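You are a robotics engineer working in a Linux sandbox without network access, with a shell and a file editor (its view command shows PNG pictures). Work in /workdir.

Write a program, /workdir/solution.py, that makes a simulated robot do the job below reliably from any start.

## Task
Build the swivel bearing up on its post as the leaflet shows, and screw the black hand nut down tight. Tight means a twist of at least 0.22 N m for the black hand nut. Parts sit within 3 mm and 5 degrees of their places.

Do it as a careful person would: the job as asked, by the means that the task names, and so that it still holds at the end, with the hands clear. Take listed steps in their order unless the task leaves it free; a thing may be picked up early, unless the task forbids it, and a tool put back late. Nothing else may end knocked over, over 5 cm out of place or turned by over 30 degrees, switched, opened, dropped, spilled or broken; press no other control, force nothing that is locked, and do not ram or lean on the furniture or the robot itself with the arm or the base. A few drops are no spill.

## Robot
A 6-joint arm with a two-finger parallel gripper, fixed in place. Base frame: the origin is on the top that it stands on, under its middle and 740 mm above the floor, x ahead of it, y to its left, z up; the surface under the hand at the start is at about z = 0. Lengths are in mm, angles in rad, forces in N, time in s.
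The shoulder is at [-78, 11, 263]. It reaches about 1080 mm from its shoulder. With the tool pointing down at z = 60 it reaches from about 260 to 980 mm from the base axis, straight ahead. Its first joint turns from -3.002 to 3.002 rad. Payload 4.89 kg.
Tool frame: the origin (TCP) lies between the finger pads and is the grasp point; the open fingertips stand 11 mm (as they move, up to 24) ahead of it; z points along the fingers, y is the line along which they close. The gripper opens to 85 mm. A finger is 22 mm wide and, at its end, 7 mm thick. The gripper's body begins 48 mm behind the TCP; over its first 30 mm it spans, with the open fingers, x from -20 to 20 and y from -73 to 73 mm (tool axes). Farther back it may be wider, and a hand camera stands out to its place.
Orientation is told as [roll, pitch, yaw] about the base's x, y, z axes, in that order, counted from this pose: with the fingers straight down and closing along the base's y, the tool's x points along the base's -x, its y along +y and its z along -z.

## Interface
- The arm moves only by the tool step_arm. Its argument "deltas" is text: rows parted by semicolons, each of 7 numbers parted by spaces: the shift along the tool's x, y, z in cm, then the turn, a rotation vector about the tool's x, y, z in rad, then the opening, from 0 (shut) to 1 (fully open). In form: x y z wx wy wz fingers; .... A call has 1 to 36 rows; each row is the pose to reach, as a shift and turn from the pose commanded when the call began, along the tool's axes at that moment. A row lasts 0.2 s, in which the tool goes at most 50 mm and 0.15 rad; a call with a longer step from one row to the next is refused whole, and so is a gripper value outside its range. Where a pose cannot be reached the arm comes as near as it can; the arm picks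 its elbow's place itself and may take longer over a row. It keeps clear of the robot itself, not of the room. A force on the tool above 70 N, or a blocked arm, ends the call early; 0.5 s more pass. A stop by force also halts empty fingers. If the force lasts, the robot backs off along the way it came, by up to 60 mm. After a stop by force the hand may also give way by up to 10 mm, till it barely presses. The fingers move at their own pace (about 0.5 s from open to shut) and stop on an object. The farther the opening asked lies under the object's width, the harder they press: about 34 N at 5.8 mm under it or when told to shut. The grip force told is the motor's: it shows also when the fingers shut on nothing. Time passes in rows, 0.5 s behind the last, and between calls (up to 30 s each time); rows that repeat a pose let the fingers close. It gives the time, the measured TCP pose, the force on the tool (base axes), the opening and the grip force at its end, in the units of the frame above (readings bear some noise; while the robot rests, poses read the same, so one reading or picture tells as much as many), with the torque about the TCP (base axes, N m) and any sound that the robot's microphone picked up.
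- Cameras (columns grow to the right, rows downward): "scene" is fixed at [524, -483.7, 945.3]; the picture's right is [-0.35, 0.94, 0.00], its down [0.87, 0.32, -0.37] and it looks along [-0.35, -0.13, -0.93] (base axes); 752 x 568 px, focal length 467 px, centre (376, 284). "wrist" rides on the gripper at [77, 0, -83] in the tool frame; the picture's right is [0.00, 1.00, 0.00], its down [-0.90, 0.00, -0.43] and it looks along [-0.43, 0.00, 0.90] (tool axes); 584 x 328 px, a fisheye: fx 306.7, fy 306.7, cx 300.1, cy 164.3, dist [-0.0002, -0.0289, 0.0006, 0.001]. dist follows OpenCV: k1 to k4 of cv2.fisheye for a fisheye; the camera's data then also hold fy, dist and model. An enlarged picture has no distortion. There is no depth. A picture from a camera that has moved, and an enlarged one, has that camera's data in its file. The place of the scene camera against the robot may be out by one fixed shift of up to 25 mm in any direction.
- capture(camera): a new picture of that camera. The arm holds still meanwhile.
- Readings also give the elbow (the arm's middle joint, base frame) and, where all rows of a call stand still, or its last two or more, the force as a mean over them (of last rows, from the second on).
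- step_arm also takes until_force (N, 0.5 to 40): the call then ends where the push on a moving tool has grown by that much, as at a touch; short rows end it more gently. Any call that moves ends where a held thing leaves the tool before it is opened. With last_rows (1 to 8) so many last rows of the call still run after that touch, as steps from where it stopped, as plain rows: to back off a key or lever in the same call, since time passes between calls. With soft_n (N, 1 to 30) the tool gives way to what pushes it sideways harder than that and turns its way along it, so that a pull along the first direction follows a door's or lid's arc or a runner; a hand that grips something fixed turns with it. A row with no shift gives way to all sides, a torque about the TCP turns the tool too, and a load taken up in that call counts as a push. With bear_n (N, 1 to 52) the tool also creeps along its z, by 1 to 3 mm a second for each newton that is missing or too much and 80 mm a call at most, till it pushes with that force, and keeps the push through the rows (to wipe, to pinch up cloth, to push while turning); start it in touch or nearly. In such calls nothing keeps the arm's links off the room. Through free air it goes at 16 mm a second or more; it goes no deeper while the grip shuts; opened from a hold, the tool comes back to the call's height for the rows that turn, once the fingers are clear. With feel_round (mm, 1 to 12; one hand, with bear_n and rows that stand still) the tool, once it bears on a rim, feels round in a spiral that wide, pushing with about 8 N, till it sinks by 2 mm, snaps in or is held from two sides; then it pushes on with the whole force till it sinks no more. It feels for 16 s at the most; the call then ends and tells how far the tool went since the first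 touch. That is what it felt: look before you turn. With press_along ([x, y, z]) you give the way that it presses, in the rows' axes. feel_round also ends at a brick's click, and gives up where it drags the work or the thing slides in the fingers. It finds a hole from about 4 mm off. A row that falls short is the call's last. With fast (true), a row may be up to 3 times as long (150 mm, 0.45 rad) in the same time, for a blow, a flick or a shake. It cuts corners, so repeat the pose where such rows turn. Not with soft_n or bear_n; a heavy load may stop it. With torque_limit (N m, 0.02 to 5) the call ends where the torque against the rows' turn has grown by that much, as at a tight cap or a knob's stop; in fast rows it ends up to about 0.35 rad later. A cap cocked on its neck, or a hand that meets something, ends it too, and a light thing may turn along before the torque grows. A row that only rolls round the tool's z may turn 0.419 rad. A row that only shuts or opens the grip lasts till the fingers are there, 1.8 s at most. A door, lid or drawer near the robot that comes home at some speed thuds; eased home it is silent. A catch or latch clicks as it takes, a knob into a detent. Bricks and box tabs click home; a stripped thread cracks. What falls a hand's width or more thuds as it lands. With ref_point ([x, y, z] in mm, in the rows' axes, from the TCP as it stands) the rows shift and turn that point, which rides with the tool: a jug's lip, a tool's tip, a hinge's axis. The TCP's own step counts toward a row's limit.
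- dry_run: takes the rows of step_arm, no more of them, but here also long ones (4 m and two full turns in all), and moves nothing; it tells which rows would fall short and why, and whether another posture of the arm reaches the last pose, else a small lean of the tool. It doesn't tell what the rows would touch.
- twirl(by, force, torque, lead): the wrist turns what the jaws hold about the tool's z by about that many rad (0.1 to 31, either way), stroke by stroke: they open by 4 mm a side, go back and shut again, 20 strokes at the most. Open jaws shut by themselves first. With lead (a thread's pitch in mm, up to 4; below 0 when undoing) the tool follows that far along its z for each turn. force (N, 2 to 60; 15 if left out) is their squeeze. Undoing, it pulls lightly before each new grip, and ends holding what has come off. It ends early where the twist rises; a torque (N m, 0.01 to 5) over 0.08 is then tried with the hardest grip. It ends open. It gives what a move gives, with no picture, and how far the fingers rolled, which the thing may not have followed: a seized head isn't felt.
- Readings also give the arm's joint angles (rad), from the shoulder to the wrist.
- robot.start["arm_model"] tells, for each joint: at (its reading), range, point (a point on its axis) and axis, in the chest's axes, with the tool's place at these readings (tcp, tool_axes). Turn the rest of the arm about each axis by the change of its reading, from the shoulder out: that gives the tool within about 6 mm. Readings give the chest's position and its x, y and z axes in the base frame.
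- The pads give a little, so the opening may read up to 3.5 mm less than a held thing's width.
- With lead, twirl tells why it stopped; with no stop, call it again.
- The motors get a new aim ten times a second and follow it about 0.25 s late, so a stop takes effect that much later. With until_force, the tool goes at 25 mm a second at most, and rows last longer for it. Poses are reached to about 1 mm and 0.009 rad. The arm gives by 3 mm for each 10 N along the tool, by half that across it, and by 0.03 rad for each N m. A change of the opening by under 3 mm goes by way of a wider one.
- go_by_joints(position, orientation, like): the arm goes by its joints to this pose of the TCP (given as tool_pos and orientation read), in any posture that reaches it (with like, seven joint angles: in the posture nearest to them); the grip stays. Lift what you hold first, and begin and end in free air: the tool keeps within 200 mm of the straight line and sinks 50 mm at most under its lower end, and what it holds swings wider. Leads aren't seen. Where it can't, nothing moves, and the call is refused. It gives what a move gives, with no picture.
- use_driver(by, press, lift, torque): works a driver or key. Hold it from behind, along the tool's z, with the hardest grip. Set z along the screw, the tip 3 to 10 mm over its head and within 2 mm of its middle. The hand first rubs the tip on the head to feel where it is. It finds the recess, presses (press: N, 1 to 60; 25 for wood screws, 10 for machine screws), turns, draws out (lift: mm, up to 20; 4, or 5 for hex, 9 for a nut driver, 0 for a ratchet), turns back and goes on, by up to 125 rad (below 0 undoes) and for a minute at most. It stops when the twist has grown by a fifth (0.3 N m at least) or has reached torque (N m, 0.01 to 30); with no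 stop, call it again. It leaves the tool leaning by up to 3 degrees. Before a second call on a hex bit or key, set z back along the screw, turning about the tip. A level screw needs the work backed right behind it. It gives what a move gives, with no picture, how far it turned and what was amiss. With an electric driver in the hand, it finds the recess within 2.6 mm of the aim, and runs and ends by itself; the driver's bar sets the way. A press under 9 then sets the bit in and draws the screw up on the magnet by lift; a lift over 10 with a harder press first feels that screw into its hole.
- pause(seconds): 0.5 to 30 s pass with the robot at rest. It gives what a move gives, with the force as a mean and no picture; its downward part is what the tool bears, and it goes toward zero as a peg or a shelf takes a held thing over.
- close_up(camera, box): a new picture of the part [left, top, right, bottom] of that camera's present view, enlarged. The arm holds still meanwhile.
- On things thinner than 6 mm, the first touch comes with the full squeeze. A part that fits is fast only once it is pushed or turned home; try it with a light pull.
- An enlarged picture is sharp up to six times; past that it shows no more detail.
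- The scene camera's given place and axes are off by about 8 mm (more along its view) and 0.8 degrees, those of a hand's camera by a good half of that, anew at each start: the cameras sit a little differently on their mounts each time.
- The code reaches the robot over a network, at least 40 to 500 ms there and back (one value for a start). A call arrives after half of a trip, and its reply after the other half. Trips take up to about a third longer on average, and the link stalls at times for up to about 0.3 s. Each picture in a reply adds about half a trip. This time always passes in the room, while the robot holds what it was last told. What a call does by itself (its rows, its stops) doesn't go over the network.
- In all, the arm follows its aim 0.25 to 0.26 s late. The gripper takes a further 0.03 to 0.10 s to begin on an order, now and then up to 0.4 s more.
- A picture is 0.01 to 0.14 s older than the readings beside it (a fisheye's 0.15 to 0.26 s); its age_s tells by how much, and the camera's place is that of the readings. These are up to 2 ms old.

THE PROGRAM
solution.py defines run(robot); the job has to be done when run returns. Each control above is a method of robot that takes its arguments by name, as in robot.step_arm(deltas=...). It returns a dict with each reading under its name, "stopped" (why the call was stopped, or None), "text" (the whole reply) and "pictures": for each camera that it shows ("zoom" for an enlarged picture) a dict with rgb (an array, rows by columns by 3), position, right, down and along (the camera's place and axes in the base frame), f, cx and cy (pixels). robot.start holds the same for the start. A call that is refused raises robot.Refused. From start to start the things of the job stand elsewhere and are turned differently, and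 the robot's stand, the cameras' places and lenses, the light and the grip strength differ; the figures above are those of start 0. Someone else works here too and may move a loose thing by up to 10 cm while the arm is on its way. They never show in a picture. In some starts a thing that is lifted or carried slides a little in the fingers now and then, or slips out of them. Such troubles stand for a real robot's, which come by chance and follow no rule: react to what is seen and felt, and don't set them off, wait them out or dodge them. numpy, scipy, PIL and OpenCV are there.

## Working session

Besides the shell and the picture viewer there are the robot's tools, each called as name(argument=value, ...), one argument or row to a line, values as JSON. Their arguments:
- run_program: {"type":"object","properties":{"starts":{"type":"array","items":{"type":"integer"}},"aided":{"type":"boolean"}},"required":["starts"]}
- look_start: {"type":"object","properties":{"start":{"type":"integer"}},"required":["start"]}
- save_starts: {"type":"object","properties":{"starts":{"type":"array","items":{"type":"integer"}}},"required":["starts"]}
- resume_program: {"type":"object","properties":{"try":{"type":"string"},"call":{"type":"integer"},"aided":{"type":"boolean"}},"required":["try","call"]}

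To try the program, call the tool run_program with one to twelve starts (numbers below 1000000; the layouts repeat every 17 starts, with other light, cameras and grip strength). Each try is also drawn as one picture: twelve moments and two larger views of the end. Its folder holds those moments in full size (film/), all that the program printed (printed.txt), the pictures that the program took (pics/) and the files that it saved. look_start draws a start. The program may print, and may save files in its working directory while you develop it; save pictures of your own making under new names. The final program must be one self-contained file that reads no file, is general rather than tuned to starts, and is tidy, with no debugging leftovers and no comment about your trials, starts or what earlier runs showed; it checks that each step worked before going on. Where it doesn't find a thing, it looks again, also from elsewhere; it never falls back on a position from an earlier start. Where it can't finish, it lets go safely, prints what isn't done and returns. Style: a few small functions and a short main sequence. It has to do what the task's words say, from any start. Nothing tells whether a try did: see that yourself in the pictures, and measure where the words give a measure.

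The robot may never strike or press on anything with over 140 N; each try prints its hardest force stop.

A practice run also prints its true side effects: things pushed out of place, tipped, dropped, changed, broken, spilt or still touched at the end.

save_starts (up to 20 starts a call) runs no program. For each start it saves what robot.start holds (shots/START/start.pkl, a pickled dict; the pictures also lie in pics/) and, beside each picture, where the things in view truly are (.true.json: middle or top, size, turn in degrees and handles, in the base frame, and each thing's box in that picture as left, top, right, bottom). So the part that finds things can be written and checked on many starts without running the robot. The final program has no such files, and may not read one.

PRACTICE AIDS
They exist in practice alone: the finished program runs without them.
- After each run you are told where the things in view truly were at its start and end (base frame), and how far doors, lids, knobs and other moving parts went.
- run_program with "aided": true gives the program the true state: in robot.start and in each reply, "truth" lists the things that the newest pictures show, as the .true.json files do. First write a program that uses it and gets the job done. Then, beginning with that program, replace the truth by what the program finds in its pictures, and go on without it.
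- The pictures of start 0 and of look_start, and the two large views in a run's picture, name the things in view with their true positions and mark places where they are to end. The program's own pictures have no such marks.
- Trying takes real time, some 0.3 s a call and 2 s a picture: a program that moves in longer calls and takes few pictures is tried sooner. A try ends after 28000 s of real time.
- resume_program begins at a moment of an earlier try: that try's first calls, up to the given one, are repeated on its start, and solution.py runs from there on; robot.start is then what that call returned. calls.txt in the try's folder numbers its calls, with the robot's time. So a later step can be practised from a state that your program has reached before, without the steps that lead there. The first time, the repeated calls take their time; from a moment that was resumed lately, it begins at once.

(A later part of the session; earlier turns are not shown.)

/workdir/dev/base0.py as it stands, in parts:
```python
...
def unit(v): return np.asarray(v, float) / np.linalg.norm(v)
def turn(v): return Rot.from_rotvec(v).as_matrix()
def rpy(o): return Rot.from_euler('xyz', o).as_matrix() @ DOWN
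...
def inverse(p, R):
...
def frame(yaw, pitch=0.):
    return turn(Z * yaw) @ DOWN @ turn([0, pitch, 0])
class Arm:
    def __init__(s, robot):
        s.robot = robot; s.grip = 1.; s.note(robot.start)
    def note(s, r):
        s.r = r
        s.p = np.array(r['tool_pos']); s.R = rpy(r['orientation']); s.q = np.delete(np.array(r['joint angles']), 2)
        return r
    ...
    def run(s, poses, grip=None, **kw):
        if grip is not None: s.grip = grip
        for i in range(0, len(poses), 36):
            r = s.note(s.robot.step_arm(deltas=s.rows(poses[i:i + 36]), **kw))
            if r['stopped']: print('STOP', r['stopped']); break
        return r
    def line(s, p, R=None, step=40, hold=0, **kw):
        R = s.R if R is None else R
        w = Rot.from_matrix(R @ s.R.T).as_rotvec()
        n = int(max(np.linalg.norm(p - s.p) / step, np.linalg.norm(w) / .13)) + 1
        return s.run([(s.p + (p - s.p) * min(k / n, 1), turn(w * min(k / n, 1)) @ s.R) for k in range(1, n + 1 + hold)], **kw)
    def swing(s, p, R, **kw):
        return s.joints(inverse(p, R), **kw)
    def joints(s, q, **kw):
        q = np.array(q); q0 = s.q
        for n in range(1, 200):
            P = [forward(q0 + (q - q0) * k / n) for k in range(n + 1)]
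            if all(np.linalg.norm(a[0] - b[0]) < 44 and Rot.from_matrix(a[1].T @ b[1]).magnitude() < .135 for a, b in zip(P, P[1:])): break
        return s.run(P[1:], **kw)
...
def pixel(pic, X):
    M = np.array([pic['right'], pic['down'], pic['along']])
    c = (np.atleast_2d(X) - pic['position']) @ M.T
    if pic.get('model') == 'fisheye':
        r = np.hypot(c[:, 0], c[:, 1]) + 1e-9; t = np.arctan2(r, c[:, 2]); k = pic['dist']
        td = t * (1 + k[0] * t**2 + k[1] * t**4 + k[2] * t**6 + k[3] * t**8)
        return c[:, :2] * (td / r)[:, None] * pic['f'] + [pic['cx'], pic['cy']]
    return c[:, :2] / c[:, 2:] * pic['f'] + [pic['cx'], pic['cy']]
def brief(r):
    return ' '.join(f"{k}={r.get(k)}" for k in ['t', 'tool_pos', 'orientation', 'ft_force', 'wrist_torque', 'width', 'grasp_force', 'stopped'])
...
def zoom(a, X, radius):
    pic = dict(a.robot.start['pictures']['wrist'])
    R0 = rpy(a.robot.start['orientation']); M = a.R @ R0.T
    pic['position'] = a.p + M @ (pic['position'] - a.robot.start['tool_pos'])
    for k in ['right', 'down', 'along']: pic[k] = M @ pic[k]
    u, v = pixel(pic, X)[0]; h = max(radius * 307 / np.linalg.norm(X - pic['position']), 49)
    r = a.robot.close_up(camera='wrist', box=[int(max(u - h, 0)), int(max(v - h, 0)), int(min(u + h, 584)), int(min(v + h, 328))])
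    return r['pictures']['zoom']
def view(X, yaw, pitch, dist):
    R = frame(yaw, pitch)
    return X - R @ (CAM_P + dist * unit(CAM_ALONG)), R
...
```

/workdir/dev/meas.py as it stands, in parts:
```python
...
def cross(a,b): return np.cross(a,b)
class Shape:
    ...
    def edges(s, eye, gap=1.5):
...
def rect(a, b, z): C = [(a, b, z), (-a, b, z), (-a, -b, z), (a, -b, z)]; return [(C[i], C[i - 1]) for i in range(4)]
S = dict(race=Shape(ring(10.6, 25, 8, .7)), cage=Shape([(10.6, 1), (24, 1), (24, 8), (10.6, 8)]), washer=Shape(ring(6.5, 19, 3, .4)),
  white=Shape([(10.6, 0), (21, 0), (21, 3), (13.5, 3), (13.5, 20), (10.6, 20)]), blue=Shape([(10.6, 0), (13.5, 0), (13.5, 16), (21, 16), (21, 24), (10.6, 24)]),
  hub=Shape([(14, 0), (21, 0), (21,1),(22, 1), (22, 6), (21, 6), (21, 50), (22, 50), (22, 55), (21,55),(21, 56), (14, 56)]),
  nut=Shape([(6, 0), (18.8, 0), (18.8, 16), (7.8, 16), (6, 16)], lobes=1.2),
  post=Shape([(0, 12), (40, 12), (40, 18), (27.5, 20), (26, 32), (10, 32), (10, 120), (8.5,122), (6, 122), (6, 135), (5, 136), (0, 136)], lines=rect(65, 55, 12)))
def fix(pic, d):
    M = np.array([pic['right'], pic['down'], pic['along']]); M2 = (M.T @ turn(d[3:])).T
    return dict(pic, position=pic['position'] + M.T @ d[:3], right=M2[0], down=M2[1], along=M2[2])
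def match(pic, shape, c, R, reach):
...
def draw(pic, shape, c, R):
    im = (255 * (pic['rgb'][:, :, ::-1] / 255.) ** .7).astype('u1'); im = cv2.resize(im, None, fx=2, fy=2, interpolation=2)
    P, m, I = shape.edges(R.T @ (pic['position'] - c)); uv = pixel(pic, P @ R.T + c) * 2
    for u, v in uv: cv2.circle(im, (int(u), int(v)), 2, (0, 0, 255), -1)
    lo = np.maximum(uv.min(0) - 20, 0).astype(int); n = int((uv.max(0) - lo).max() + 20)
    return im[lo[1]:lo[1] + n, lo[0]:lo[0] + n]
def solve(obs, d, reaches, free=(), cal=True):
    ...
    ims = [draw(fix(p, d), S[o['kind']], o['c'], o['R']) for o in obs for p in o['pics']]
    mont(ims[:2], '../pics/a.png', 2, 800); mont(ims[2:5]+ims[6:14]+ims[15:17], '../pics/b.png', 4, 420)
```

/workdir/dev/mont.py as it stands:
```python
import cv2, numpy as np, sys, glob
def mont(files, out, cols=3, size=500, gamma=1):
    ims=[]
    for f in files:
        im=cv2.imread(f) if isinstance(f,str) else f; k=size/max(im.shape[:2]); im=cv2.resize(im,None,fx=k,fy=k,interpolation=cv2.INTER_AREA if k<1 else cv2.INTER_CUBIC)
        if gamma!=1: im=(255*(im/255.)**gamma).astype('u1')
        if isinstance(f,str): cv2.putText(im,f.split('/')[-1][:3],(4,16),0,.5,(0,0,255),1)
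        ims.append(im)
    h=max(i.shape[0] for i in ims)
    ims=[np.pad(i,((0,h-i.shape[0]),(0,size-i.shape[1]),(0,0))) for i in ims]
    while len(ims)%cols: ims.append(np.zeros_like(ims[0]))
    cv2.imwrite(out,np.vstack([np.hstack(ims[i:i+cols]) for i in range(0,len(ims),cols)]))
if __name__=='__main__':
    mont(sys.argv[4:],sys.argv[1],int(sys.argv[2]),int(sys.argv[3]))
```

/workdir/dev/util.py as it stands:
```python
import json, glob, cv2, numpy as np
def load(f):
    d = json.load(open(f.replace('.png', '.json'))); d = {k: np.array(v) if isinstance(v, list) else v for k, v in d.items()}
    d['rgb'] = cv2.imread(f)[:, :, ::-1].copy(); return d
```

View /workdir/pics/a.png

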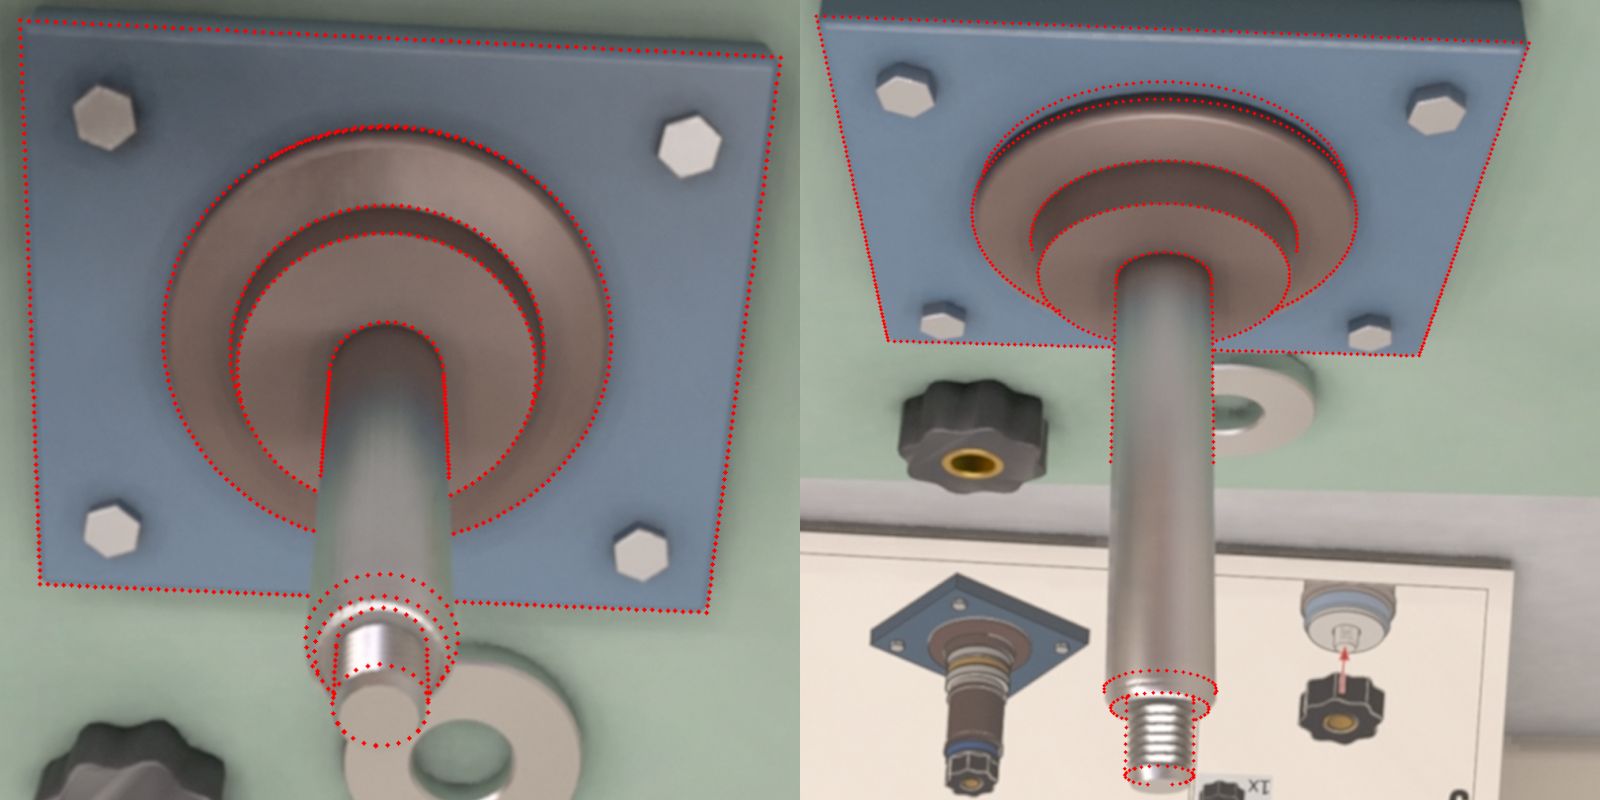

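View /workdir/pics/b.png

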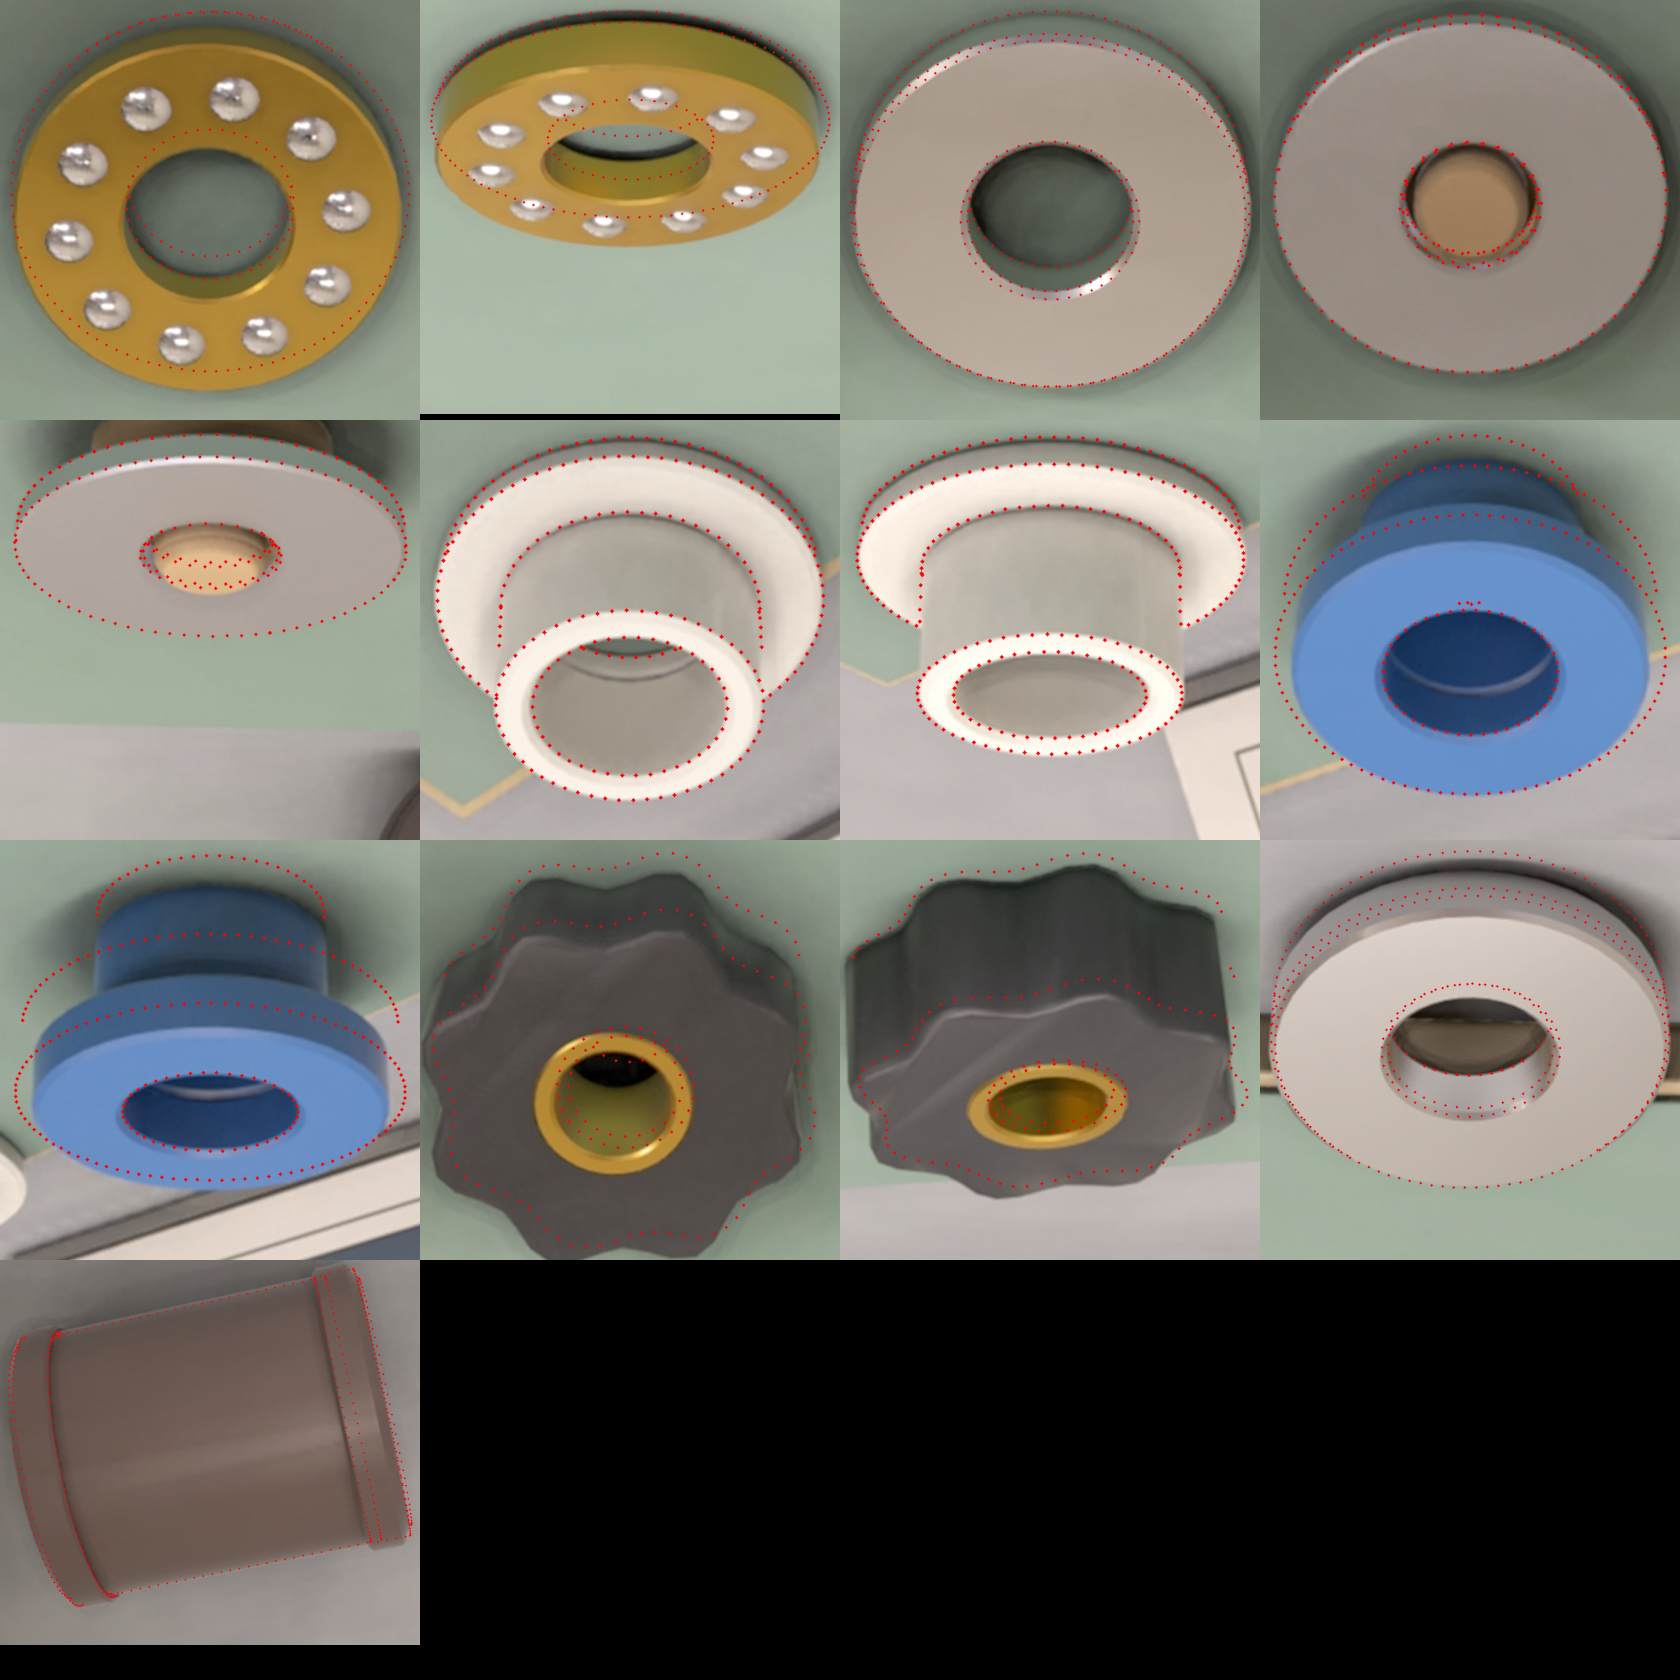

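```bash
cd /workdir/dev; python3 - <<'E'
s=open('base0.py').read()
s=s.replace("s.robot = robot; s.grip = 1.; s.note(robot.start)","s.robot = robot; s.grip = 1.; s.note(robot.start); s.p, s.R = s.mp, s.mR")
s=s.replace("s.p = np.array(r['tool_pos']); s.R = rpy(r['orientation']);","s.mp = np.array(r['tool_pos']); s.mR = rpy(r['orientation']);")
s=s.replace("""            if r['stopped']: print('STOP', r['stopped']); break
""","""            s.p, s.R = poses[i:i + 36][-1]
            if r['stopped']:
                print('STOP', r['stopped'], brief(r)); s.sync(); break
""")
s=s.replace("    def line(s,","""    def sync(s):
        s.note(s.robot.pause(seconds=1)); s.p, s.R = s.mp, s.mR
    def err(s): return (s.mp - s.p).round(2), Rot.from_matrix(s.mR @ s.R.T).as_rotvec().round(4)
    def line(s,""")
s=s.replace("q = np.array(q); q0 = s.q\n","q = np.array(q); q0 = inverse(s.p, s.R)\n")
open('base0.py','w').write(s)
E
cat base0.py > ../solution.py; cat >> ../solution.py <<'E'
np.set_printoptions(precision=4, suppress=True)
def run(robot):
    a = Arm(robot)
    a.swing(np.array([450., -200, 400]), frame(-.5)); print(a.r['t'], a.err())
    for k in range(5): a.note(robot.pause(seconds=.5)); print(a.r['t'], a.err())
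    r = robot.capture(camera='scene'); r2 = robot.capture(camera='wrist')
    T = {(t['name'], tuple(t['centre'])) for t in r['truth'] + r2['truth'] + robot.start['truth']}
    log = []
    for name, c in sorted(T):
        if 'leaflet' in name or 'board' in name: continue
        c = np.array(c)
        V = [(-1.57, 0, 190), (-1.57, -.62, 230), (1.2, .2, 190), (0, -.3, 200)]
        if 'post' in name: V = [(-1.57, 0, 280), (-1.57, -.62, 300), (1.57, .1, 280), (0, 0, 280), (0, -.5, 280), (-2.9, 0, 280), (-2.9, .8, 280), (-.7, .45, 330), (-1.57, -.9, 200)]
        for yaw, pitch, dist in V:
            p, R = view(c, yaw, pitch, dist)
            if 'post' in name and dist == 200: p, R = view(c + [0, 0, 55], yaw, pitch, dist)
            q = inverse(p, R)
            if q is None or q[2] > 2.7 or abs(q[5]) > 3: continue
            a.line(a.p + [0, 0, max(0, 250 - a.p[2])])
            a.swing(p + [0, 0, max(0, 250 - p[2])], R); a.line(p, R, hold=1); e0 = a.err()
            a.note(robot.pause(seconds=1.5))
            pic = zoom(a, c if dist != 200 or 'post' not in name else c + [0, 0, 55], 40 if 'post' not in name or dist == 200 else 95)
            log.append((name, c, pic, a.mp, a.mR))
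            print(name, yaw, pitch, e0, a.err())
    pickle.dump(log, open('log.pkl', 'wb'))
E
```

```text
(no output)
```

run_program(
  starts=[3],
  aided=true,
)

```text
start 3: the program ran to its end; ended at 311 s after 183 calls; force stops 0; side effects: none; picture: runs/010_start3/film.png
truly, at the start (base frame, mm): steel bearing race middle [580.0, -146.0, 15.0], turned -9.0 degrees; brass ball cage middle [278.0, -219.0, 16.0], turned -78.0 degrees; steel bearing race middle [583.0, 46.0, 4.0], turned -24.0 degrees; white lower bush middle [186.0, -334.0, 21.0], turned 46.0 degrees; brown swivel hub middle [628.0, -265.0, 39.0], turned 140.0 degrees; blue upper bush middle [341.0, -104.0, 12.0], turned -45.0 degrees; wide top washer middle [690.0, -295.0, 22.0], turned 0.0 degrees; black hand nut middle [444.0, -364.0, 19.0], turned -125.0 degrees; swivel leaflet middle [434.0, -514.0, 133.0], turned -179.0 degrees; swivel job board middle [470.0, -245.0, 13.0], turned -180.0 degrees; swivel post middle [470.0, -210.0, 79.0], turned -180.0 degrees
truly, at the end (base frame, mm): steel bearing race middle [580.0, -146.0, 15.0], turned -9.0 degrees; brass ball cage middle [278.0, -219.0, 16.0], turned -78.0 degrees; steel bearing race middle [583.0, 46.0, 4.0], turned -24.0 degrees; white lower bush middle [186.0, -334.0, 21.0], turned 46.0 degrees; brown swivel hub middle [628.0, -265.0, 39.0], turned 140.0 degrees; blue upper bush middle [341.0, -104.0, 12.0], turned -45.0 degrees; wide top washer middle [690.0, -295.0, 22.0], turned 0.0 degrees; black hand nut middle [444.0, -364.0, 19.0], turned -125.0 degrees; swivel post middle [470.0, -210.0, 79.0], turned -180.0 degrees; swivel job board middle [470.0, -245.0, 13.0], turned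 -180.0 degrees; swivel leaflet middle [434.0, -514.0, 133.0], turned -179.0 degrees
, -0.002 ,  0.0034]))
swivel post -1.57 0 (array([ 0.73, -0.81,  1.15]), array([ 0.003, -0.   , -0.002])) (array([ 0.73, -0.81,  1.15]), array([ 0.003, -0.   , -0.004]))
swivel post -1.57 -0.62 (array([-2.38,  0.37, -1.35]), array([-0.001 , -0.0041, -0.0001])) (array([-2.38,  0.27, -1.15]), array([-0.001 , -0.0057, -0.0009]))
swivel post 1.57 0.1 (array([0.32, 1.01, 1.29]), array([ 0.004 , -0.002 , -0.0008])) (array([0.32, 1.01, 1.29]), array([ 0.004 , -0.002 , -0.0008]))
swivel post 0 0 (array([ 0.01,  0.  , -0.15]), array([-0.002, -0.002,  0.002])) (array([ 0.01,  0.  , -0.15]), array([-0.002, -0.002,  0.002]))
swivel post 0 -0.5 (array([0.99, 3.  , 1.6 ]), array([-0.   , -0.004, -0.002])) (array([0.99, 2.9 , 1.6 ]), array([-0.   , -0.004, -0.002]))
swivel post -2.9 0 (array([ 0.05,  0.26, -0.65]), array([0.0019, 0.0005, 0.003 ])) (array([ 0.05,  0.26, -0.65]), array([0.0019, 0.0005, 0.003 ]))
swivel post -2.9 0.8 (array([0.48, 0.5 , 0.76]), array([ 0.0001, -0.0062,  0.0016])) (array([0.48, 0.5 , 0.76]), array([-0.0004, -0.0042,  0.0016]))
swivel post -0.7 0.45 (array([-1.51,  0.65,  0.6 ]), array([ 0.004 , -0.0008, -0.0017])) (array([-1.51,  0.65,  0.5 ]), array([ 0.004 , -0.0008, -0.0017]))
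swivel post -1.57 -0.9 (array([ 1.07,  0.64, -0.56]), array([0.005 , 0.0006, 0.0002])) (array([ 0.97,  0.74, -0.56]), array([0.005 , 0.0006, 0.0002]))
white lower bush -1.57 0 (array([ 0.4 ,  0.49, -1.74]), array([ 0.002,  0.   , -0.001])) (array([ 0.4 ,  0.49, -1.64]), array([-0.   , -0.   , -0.001]))
white lower bush 1.2 0.2 (array([ 0.66, -0.04, -1.14]), array([ 0.003 , -0.0033, -0.0006])) (array([ 0.76, -0.04, -1.14]), array([ 0.0023, -0.0051, -0.0002]))
white lower bush 0 -0.3 (array([  3.28,   1.9 , 132.79]), array([-0.034 ,  0.0381,  0.1079])) (array([  3.38,   1.9 , 132.79]), array([-0.034 ,  0.0381,  0.1059]))
wide top washer -1.57 0 (array([ -0.4 ,  56.69, 111.86]), array([-0.0302,  0.0384,  0.1104])) (array([ -0.5 ,  56.59, 111.86]), array([-0.0302,  0.0384,  0.1104]))
wide top washer -1.57 -0.62 (array([-14.53,  54.83, 106.42]), array([-0.0317,  0.0374,  0.1069])) (array([-14.53,  54.83, 106.62]), array([-0.0306,  0.0375,  0.1059]))
wide top washer 1.2 0.2 (array([ -5.44,  56.66, 109.86]), array([-0.0336,  0.0356,  0.1037])) (array([ -5.44,  56.56, 109.96]), array([-0.0336,  0.0356,  0.1037]))
wide top washer 0 -0.3 (array([ -2.62,  55.3 , 111.59]), array([-0.032 ,  0.0362,  0.1084])) (array([ -2.62,  55.3 , 111.79]), array([-0.032 ,  0.0362,  0.1084]))
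```

```bash
cd /workdir; ls runs/010_start3; head -12 runs/010_start3/printed.txt
```

```text
calls.txt
film
film.png
log.pkl
pics
printed.txt
solution.py
2.2 (array([-0.3, -0.7, -0.7]), array([ 0.0037,  0.0025, -0.001 ]))
3.4 (array([-0.3, -1.3, -0.8]), array([ 0.0046,  0.0021, -0.001 ]))
4.5 (array([-0.3, -1.3, -0.8]), array([ 0.0046,  0.0021, -0.001 ]))
5.7 (array([-0.3, -1.2, -0.8]), array([ 0.0046,  0.0021, -0.001 ]))
6.8 (array([-0.3, -1.2, -0.8]), array([ 0.0046,  0.0021, -0.001 ]))
8.0 (array([-0.3, -1.2, -0.8]), array([ 0.0046,  0.0021, -0.001 ]))
black hand nut -1.57 0 (array([ 0.7 , -1.71,  0.56]), array([ 0.   , -0.003,  0.003])) (array([ 0.8 , -1.51,  0.56]), array([ 0.   , -0.003,  0.003]))
black hand nut -1.57 -0.62 (array([ 0.77,  1.83, -1.88]), array([-0.003, -0.   ,  0.003])) (array([ 0.77,  1.83, -1.68]), array([-0.003 ,  0.0008,  0.0024]))
black hand nut 1.2 0.2 (array([-0.84,  0.56, -0.74]), array([ 0.0009, -0.0004, -0.001 ])) (array([-0.84,  0.66, -0.94]), array([ 0.0002, -0.0022, -0.0006]))
black hand nut 0 -0.3 (array([-4.32,  0.8 ,  1.49]), array([-0.   , -0.002, -0.002])) (array([-4.22,  0.8 ,  1.79]), array([-0.   , -0.002, -0.002]))
blue upper bush -1.57 0 (array([-0.9 , -2.31, -1.94]), array([ 0.004, -0.002,  0.003])) (array([-1.  , -2.21, -1.94]), array([ 0.002, -0.004,  0.003]))
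blue upper bush 1.2 0.2 (array([-0.54, -0.14,  0.46]), array([ 0.0047, -0.0018, -0.004 ])) (array([-0.54, -0.04,  0.36]), array([ 0.0039, -0.0036, -0.0036]))
```

```bash
cd /workdir/dev; cat > meas2.py <<'E'
from meas import *
log = pickle.load(open('../runs/010_start3/log.pkl', 'rb'))
def shift_search(pic, shape, c, Rs, radius, res=.7, size=35):
    eye = pic['position']; w = unit(c - eye); u = unit(np.cross(pic['down'], w)); v = np.cross(w, u); dist = np.linalg.norm(c - eye)
    h = int(size / res); n = h + int(radius / res); g = np.arange(-n, n + 1) * res
    uv = pixel(pic, (c + g[None, :, None] * u + g[:, None, None] * v).reshape(-1, 3)).reshape(len(g), len(g), 2).astype('f4') - .5
    im = cv2.remap(cv2.GaussianBlur(pic['img'], (0, 0), max(.3, .4 * res * pic['f'] / dist)), uv[..., 0], uv[..., 1], 1, borderMode=cv2.BORDER_REPLICATE)
    gx, gy = cv2.Sobel(im, -1, 1, 0) / 8, cv2.Sobel(im, -1, 0, 1) / 8
    F = np.dstack([(gx * gx - gy * gy).sum(2), 2 * (gx * gy).sum(2)]); F /= np.linalg.norm(F, axis=2, keepdims=True) + 100
    best = []
    for R in Rs:
        P, m, I = shape.edges(R.T @ (eye - c)); X = P @ R.T + c - eye; m = m @ R.T; X = X * dist / (X @ w)[:, None]
        a = 2 * np.arctan2(m @ v, m @ u); T = np.zeros((2 * h + 1, 2 * h + 1, 2), 'f4')
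        i, j = np.clip(np.round(X @ v / res).astype(int) + h, 0, 2 * h), np.clip(np.round(X @ u / res).astype(int) + h, 0, 2 * h)
        T[i, j] = np.stack([np.cos(a), np.sin(a)], 1)
        sc = cv2.matchTemplate(F, T, cv2.TM_CCORR) / len(P); i, j = np.unravel_index(sc.argmax(), sc.shape)
        best.append((sc.max(), c + (j - n + h) * res * u + (i - n + h) * res * v, R))
    return max(best, key=lambda b: b[0])
S['post'] = Shape([(0, 12), (40, 12), (40, 17), (28, 21), (26, 30), (10, 30), (10, 120), (8.5,122), (6, 122), (6, 135), (5, 136), (0, 136)], lines=rect(65, 55, 12))
S['white'] = Shape([(10.3, 0), (21, 0), (21, 3), (14, 3), (14, 20), (10.3, 20)]); S['blue'] = Shape([(10.3, 0), (14, 0), (14, 16), (21, 16), (21, 24), (10.3, 24)])
KIND = {'steel bearing race': ('race', 4), 'brass ball cage': ('cage', 4.5), 'white lower bush': ('white', 10), 'brown swivel hub': ('hub', 28), 'blue upper bush': ('blue', 12), 'wide top washer': ('washer', 1.5), 'black hand nut': ('nut', 8), 'swivel post': ('post', 68)}
obs = {}
for name, c, pic, mp, mR in log[:-5]:
    pic['img'] = cv2.GaussianBlur((255 * (pic['rgb'] / 255.) ** .7).astype('f4'), (0, 0), 1.)
    kind, h = KIND[name]; c0 = c - [0, 0, h]; c0[2] = 0 if c0[2] < 5 else 11
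    o = obs.setdefault(tuple(c), dict(kind=kind, c=c0.copy(), c0=c0, R=turn(Z * np.radians(-125)) if kind == 'nut' else np.eye(3), flat=True, pics=[])); o['pics'].append(pic)
obs = list(obs.values())
A, b = [], []
for o in obs:
    for pic in o['pics']:
        sc, c, R = shift_search(pic, S[o['kind']], o['c'], [turn(Z * t) @ o['R'] for t in (np.arange(0, .78, .1) if o['kind'] == 'nut' else [0])], 14, size=130 if o['kind'] == 'post' else 60)
        M = np.array([pic['right'], pic['down'], pic['along']])
        if o['kind'] == 'nut': o['R'] = R
        print(o['kind'], round(sc, 2), M @ (c - o['c']))
        for m in M[:2]:
            if sc > .2: A.append(-np.r_[M @ m, M @ np.cross(c - pic['position'], m)]); b.append(m @ (c - o['c']))
A = np.array(A); d = np.linalg.solve(A.T @ A + np.diag([.02] * 3 + [1e4] * 3), A.T @ b); print(d[:3], d[3:] * 57.3, np.std(A @ d - b))
d = solve(obs, d, [2, 2, 1.5, 1.5, 1, 1, 1]); print(d[:3], d[3:] * 57.3)
d = solve(obs, d, [1.5, 1.5, 1, 1, .7, .7], free=['post']); print(d[:3], d[3:] * 57.3)
d = solve(obs, d, [.7, .6, .5, .5, .4, .4], free=[k for k in S if k != 'washer']); print(d[:3], d[3:] * 57.3)
for o in obs: print(o['kind'], o['c'], o['R'][:, 2], np.degrees(np.arctan2(o['R'][1,0],o['R'][0,0])))
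for k in S: print(k, S[k].profile.round(1).tolist())
ims = {k: [draw(fix(p, d), S[o['kind']], o['c'], o['R']) for o in obs if o['kind'] == k for p in o['pics']] for k in S}
mont([ims['post'][i] for i in (0, 1, 7, 8)], '../pics/a.png', 2, 700); mont(sum([ims[k][:2] for k in ['race', 'cage', 'white', 'blue', 'hub', 'nut']], []), '../pics/b.png', 4, 400)
pickle.dump(d, open('d3.pkl', 'wb'))
E
python3 meas2.py
```

```text
nut 0.75 [-0.7  -2.1  -0.07]
nut 0.74 [-1.4  -2.8  -0.07]
nut 0.6 [-2.8  -2.8  -0.03]
nut 0.81 [-2.1  -2.8  -0.06]
blue 0.55 [-1.4 -2.8 -0.1]
blue 0.77 [-2.8  -2.8  -0.04]
cage 0.83 [-0.7  -2.1  -0.01]
hub 0.37 [-0.7  -3.49 -0.23]
hub 0.55 [-1.4  -4.17 -0.48]
hub 0.57 [-2.8  -2.1  -0.04]
hub 0.43 [-2.8  -3.49 -0.29]
race 0.68 [-0.7  -2.8  -0.01]
race 0.54 [-1.4  -2.8  -0.05]
race 0.8 [-2.8  -2.1   0.03]
race 0.56 [-1.4  -2.8  -0.04]
race 0.65 [-1.4  -2.8  -0.02]
race 0.52 [-1.4  -2.8  -0.04]
race 0.76 [-2.1  -2.8  -0.04]
race 0.53 [-2.1  -2.1  -0.06]
post 0.53 [-1.4  -2.09 -0.19]
post 0.67 [-1.4  -2.76 -0.48]
post 0.56 [-2.8  -4.19 -0.3 ]
post 0.65 [-3.5  -2.79 -0.23]
post 0.63 [-3.5  -2.07 -0.4 ]
post 0.51 [-2.1  -2.79 -0.24]
post 0.71 [-2.1  -2.79  0.2 ]
post 0.72 [-3.5  -2.8   0.01]
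post 0.09 [-1.4   0.62  0.31]
white 0.79 [-1.4  -2.1  -0.05]
white 0.74 [-2.8 -2.1 -0. ]
[ 0.76  2.34 -0.01] [-0.09  0.28  0.02] 0.6826680829229631
[ 0.57  2.05 -0.96] [-0.16  0.33 -0.26]
[ 0.59  2.07 -1.18] [-0.15  0.32 -0.25]
[ 0.5   1.27 -0.95] [-0.27  0.34 -0.26]
nut [ 444.66 -364.49   11.  ] [-0.  0.  1.] -124.05305619052521
blue [ 341.73 -104.61   -0.  ] [ 0. -0.  1.] -1.5654362004927616
cage [ 278.79 -219.07   11.  ] [ 0. -0.  1.] -1.3824760217194396
hub [ 628.4  -264.94   11.  ] [ 0. -0.  1.] 8.844102864086242
race [ 580.61 -146.55   11.  ] [ 0. -0.  1.] -4.264112690772433
race [583.35  45.67  -0.  ] [ 0. -0.  1.] -6.849313451301491
post [ 470.42 -210.57   11.  ] [ 0. -0.  1.] 0.2174505692437
white [ 186.56 -334.67   11.  ] [-0.  0.  1.] -1.0680015790161157
race [[10.7, -0.2], [24.9, 0.0], [24.9, 0.1], [25.0, 6.5], [24.2, 7.4], [11.2, 7.4], [10.4, 6.5], [10.7, -0.2]]
cage [[10.5, 1.9], [23.7, 0.8], [23.8, 7.9], [10.3, 8.0]]
washer [[6.9, 0.0], [18.6, 0.0], [19.0, 0.4], [19.0, 2.6], [18.6, 3.0], [6.9, 3.0], [6.5, 2.6], [6.5, 0.4]]
white [[10.4, -0.1], [21.0, -0.3], [21.1, 2.2], [14.0, 3.2], [14.0, 18.4], [10.4, 18.4]]
blue [[10.5, 0.1], [14.0, 0.0], [14.0, 16.0], [21.0, 16.3], [21.0, 22.8], [10.4, 22.8]]
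hub [[14.2, -0.5], [21.7, -0.1], [21.0, 1.0], [22.1, 0.3], [22.4, 5.4], [21.4, 5.9], [21.0, 50.0], [22.4, 48.8], [22.3, 54.5], [21.1, 54.2], [21.3, 55.6], [14.0, 54.8]]
nut [[6.2, -0.3], [19.2, -0.7], [19.1, 15.2], [8.1, 15.6], [6.2, 15.2]]
post [[0.0, 12.0], [40.1, 13.3], [40.1, 16.9], [28.0, 20.4], [26.1, 29.2], [10.0, 29.1], [10.1, 118.8], [8.0, 121.7], [5.9, 120.5], [5.9, 133.7], [4.9, 135.1], [0.0, 136.0]]
```

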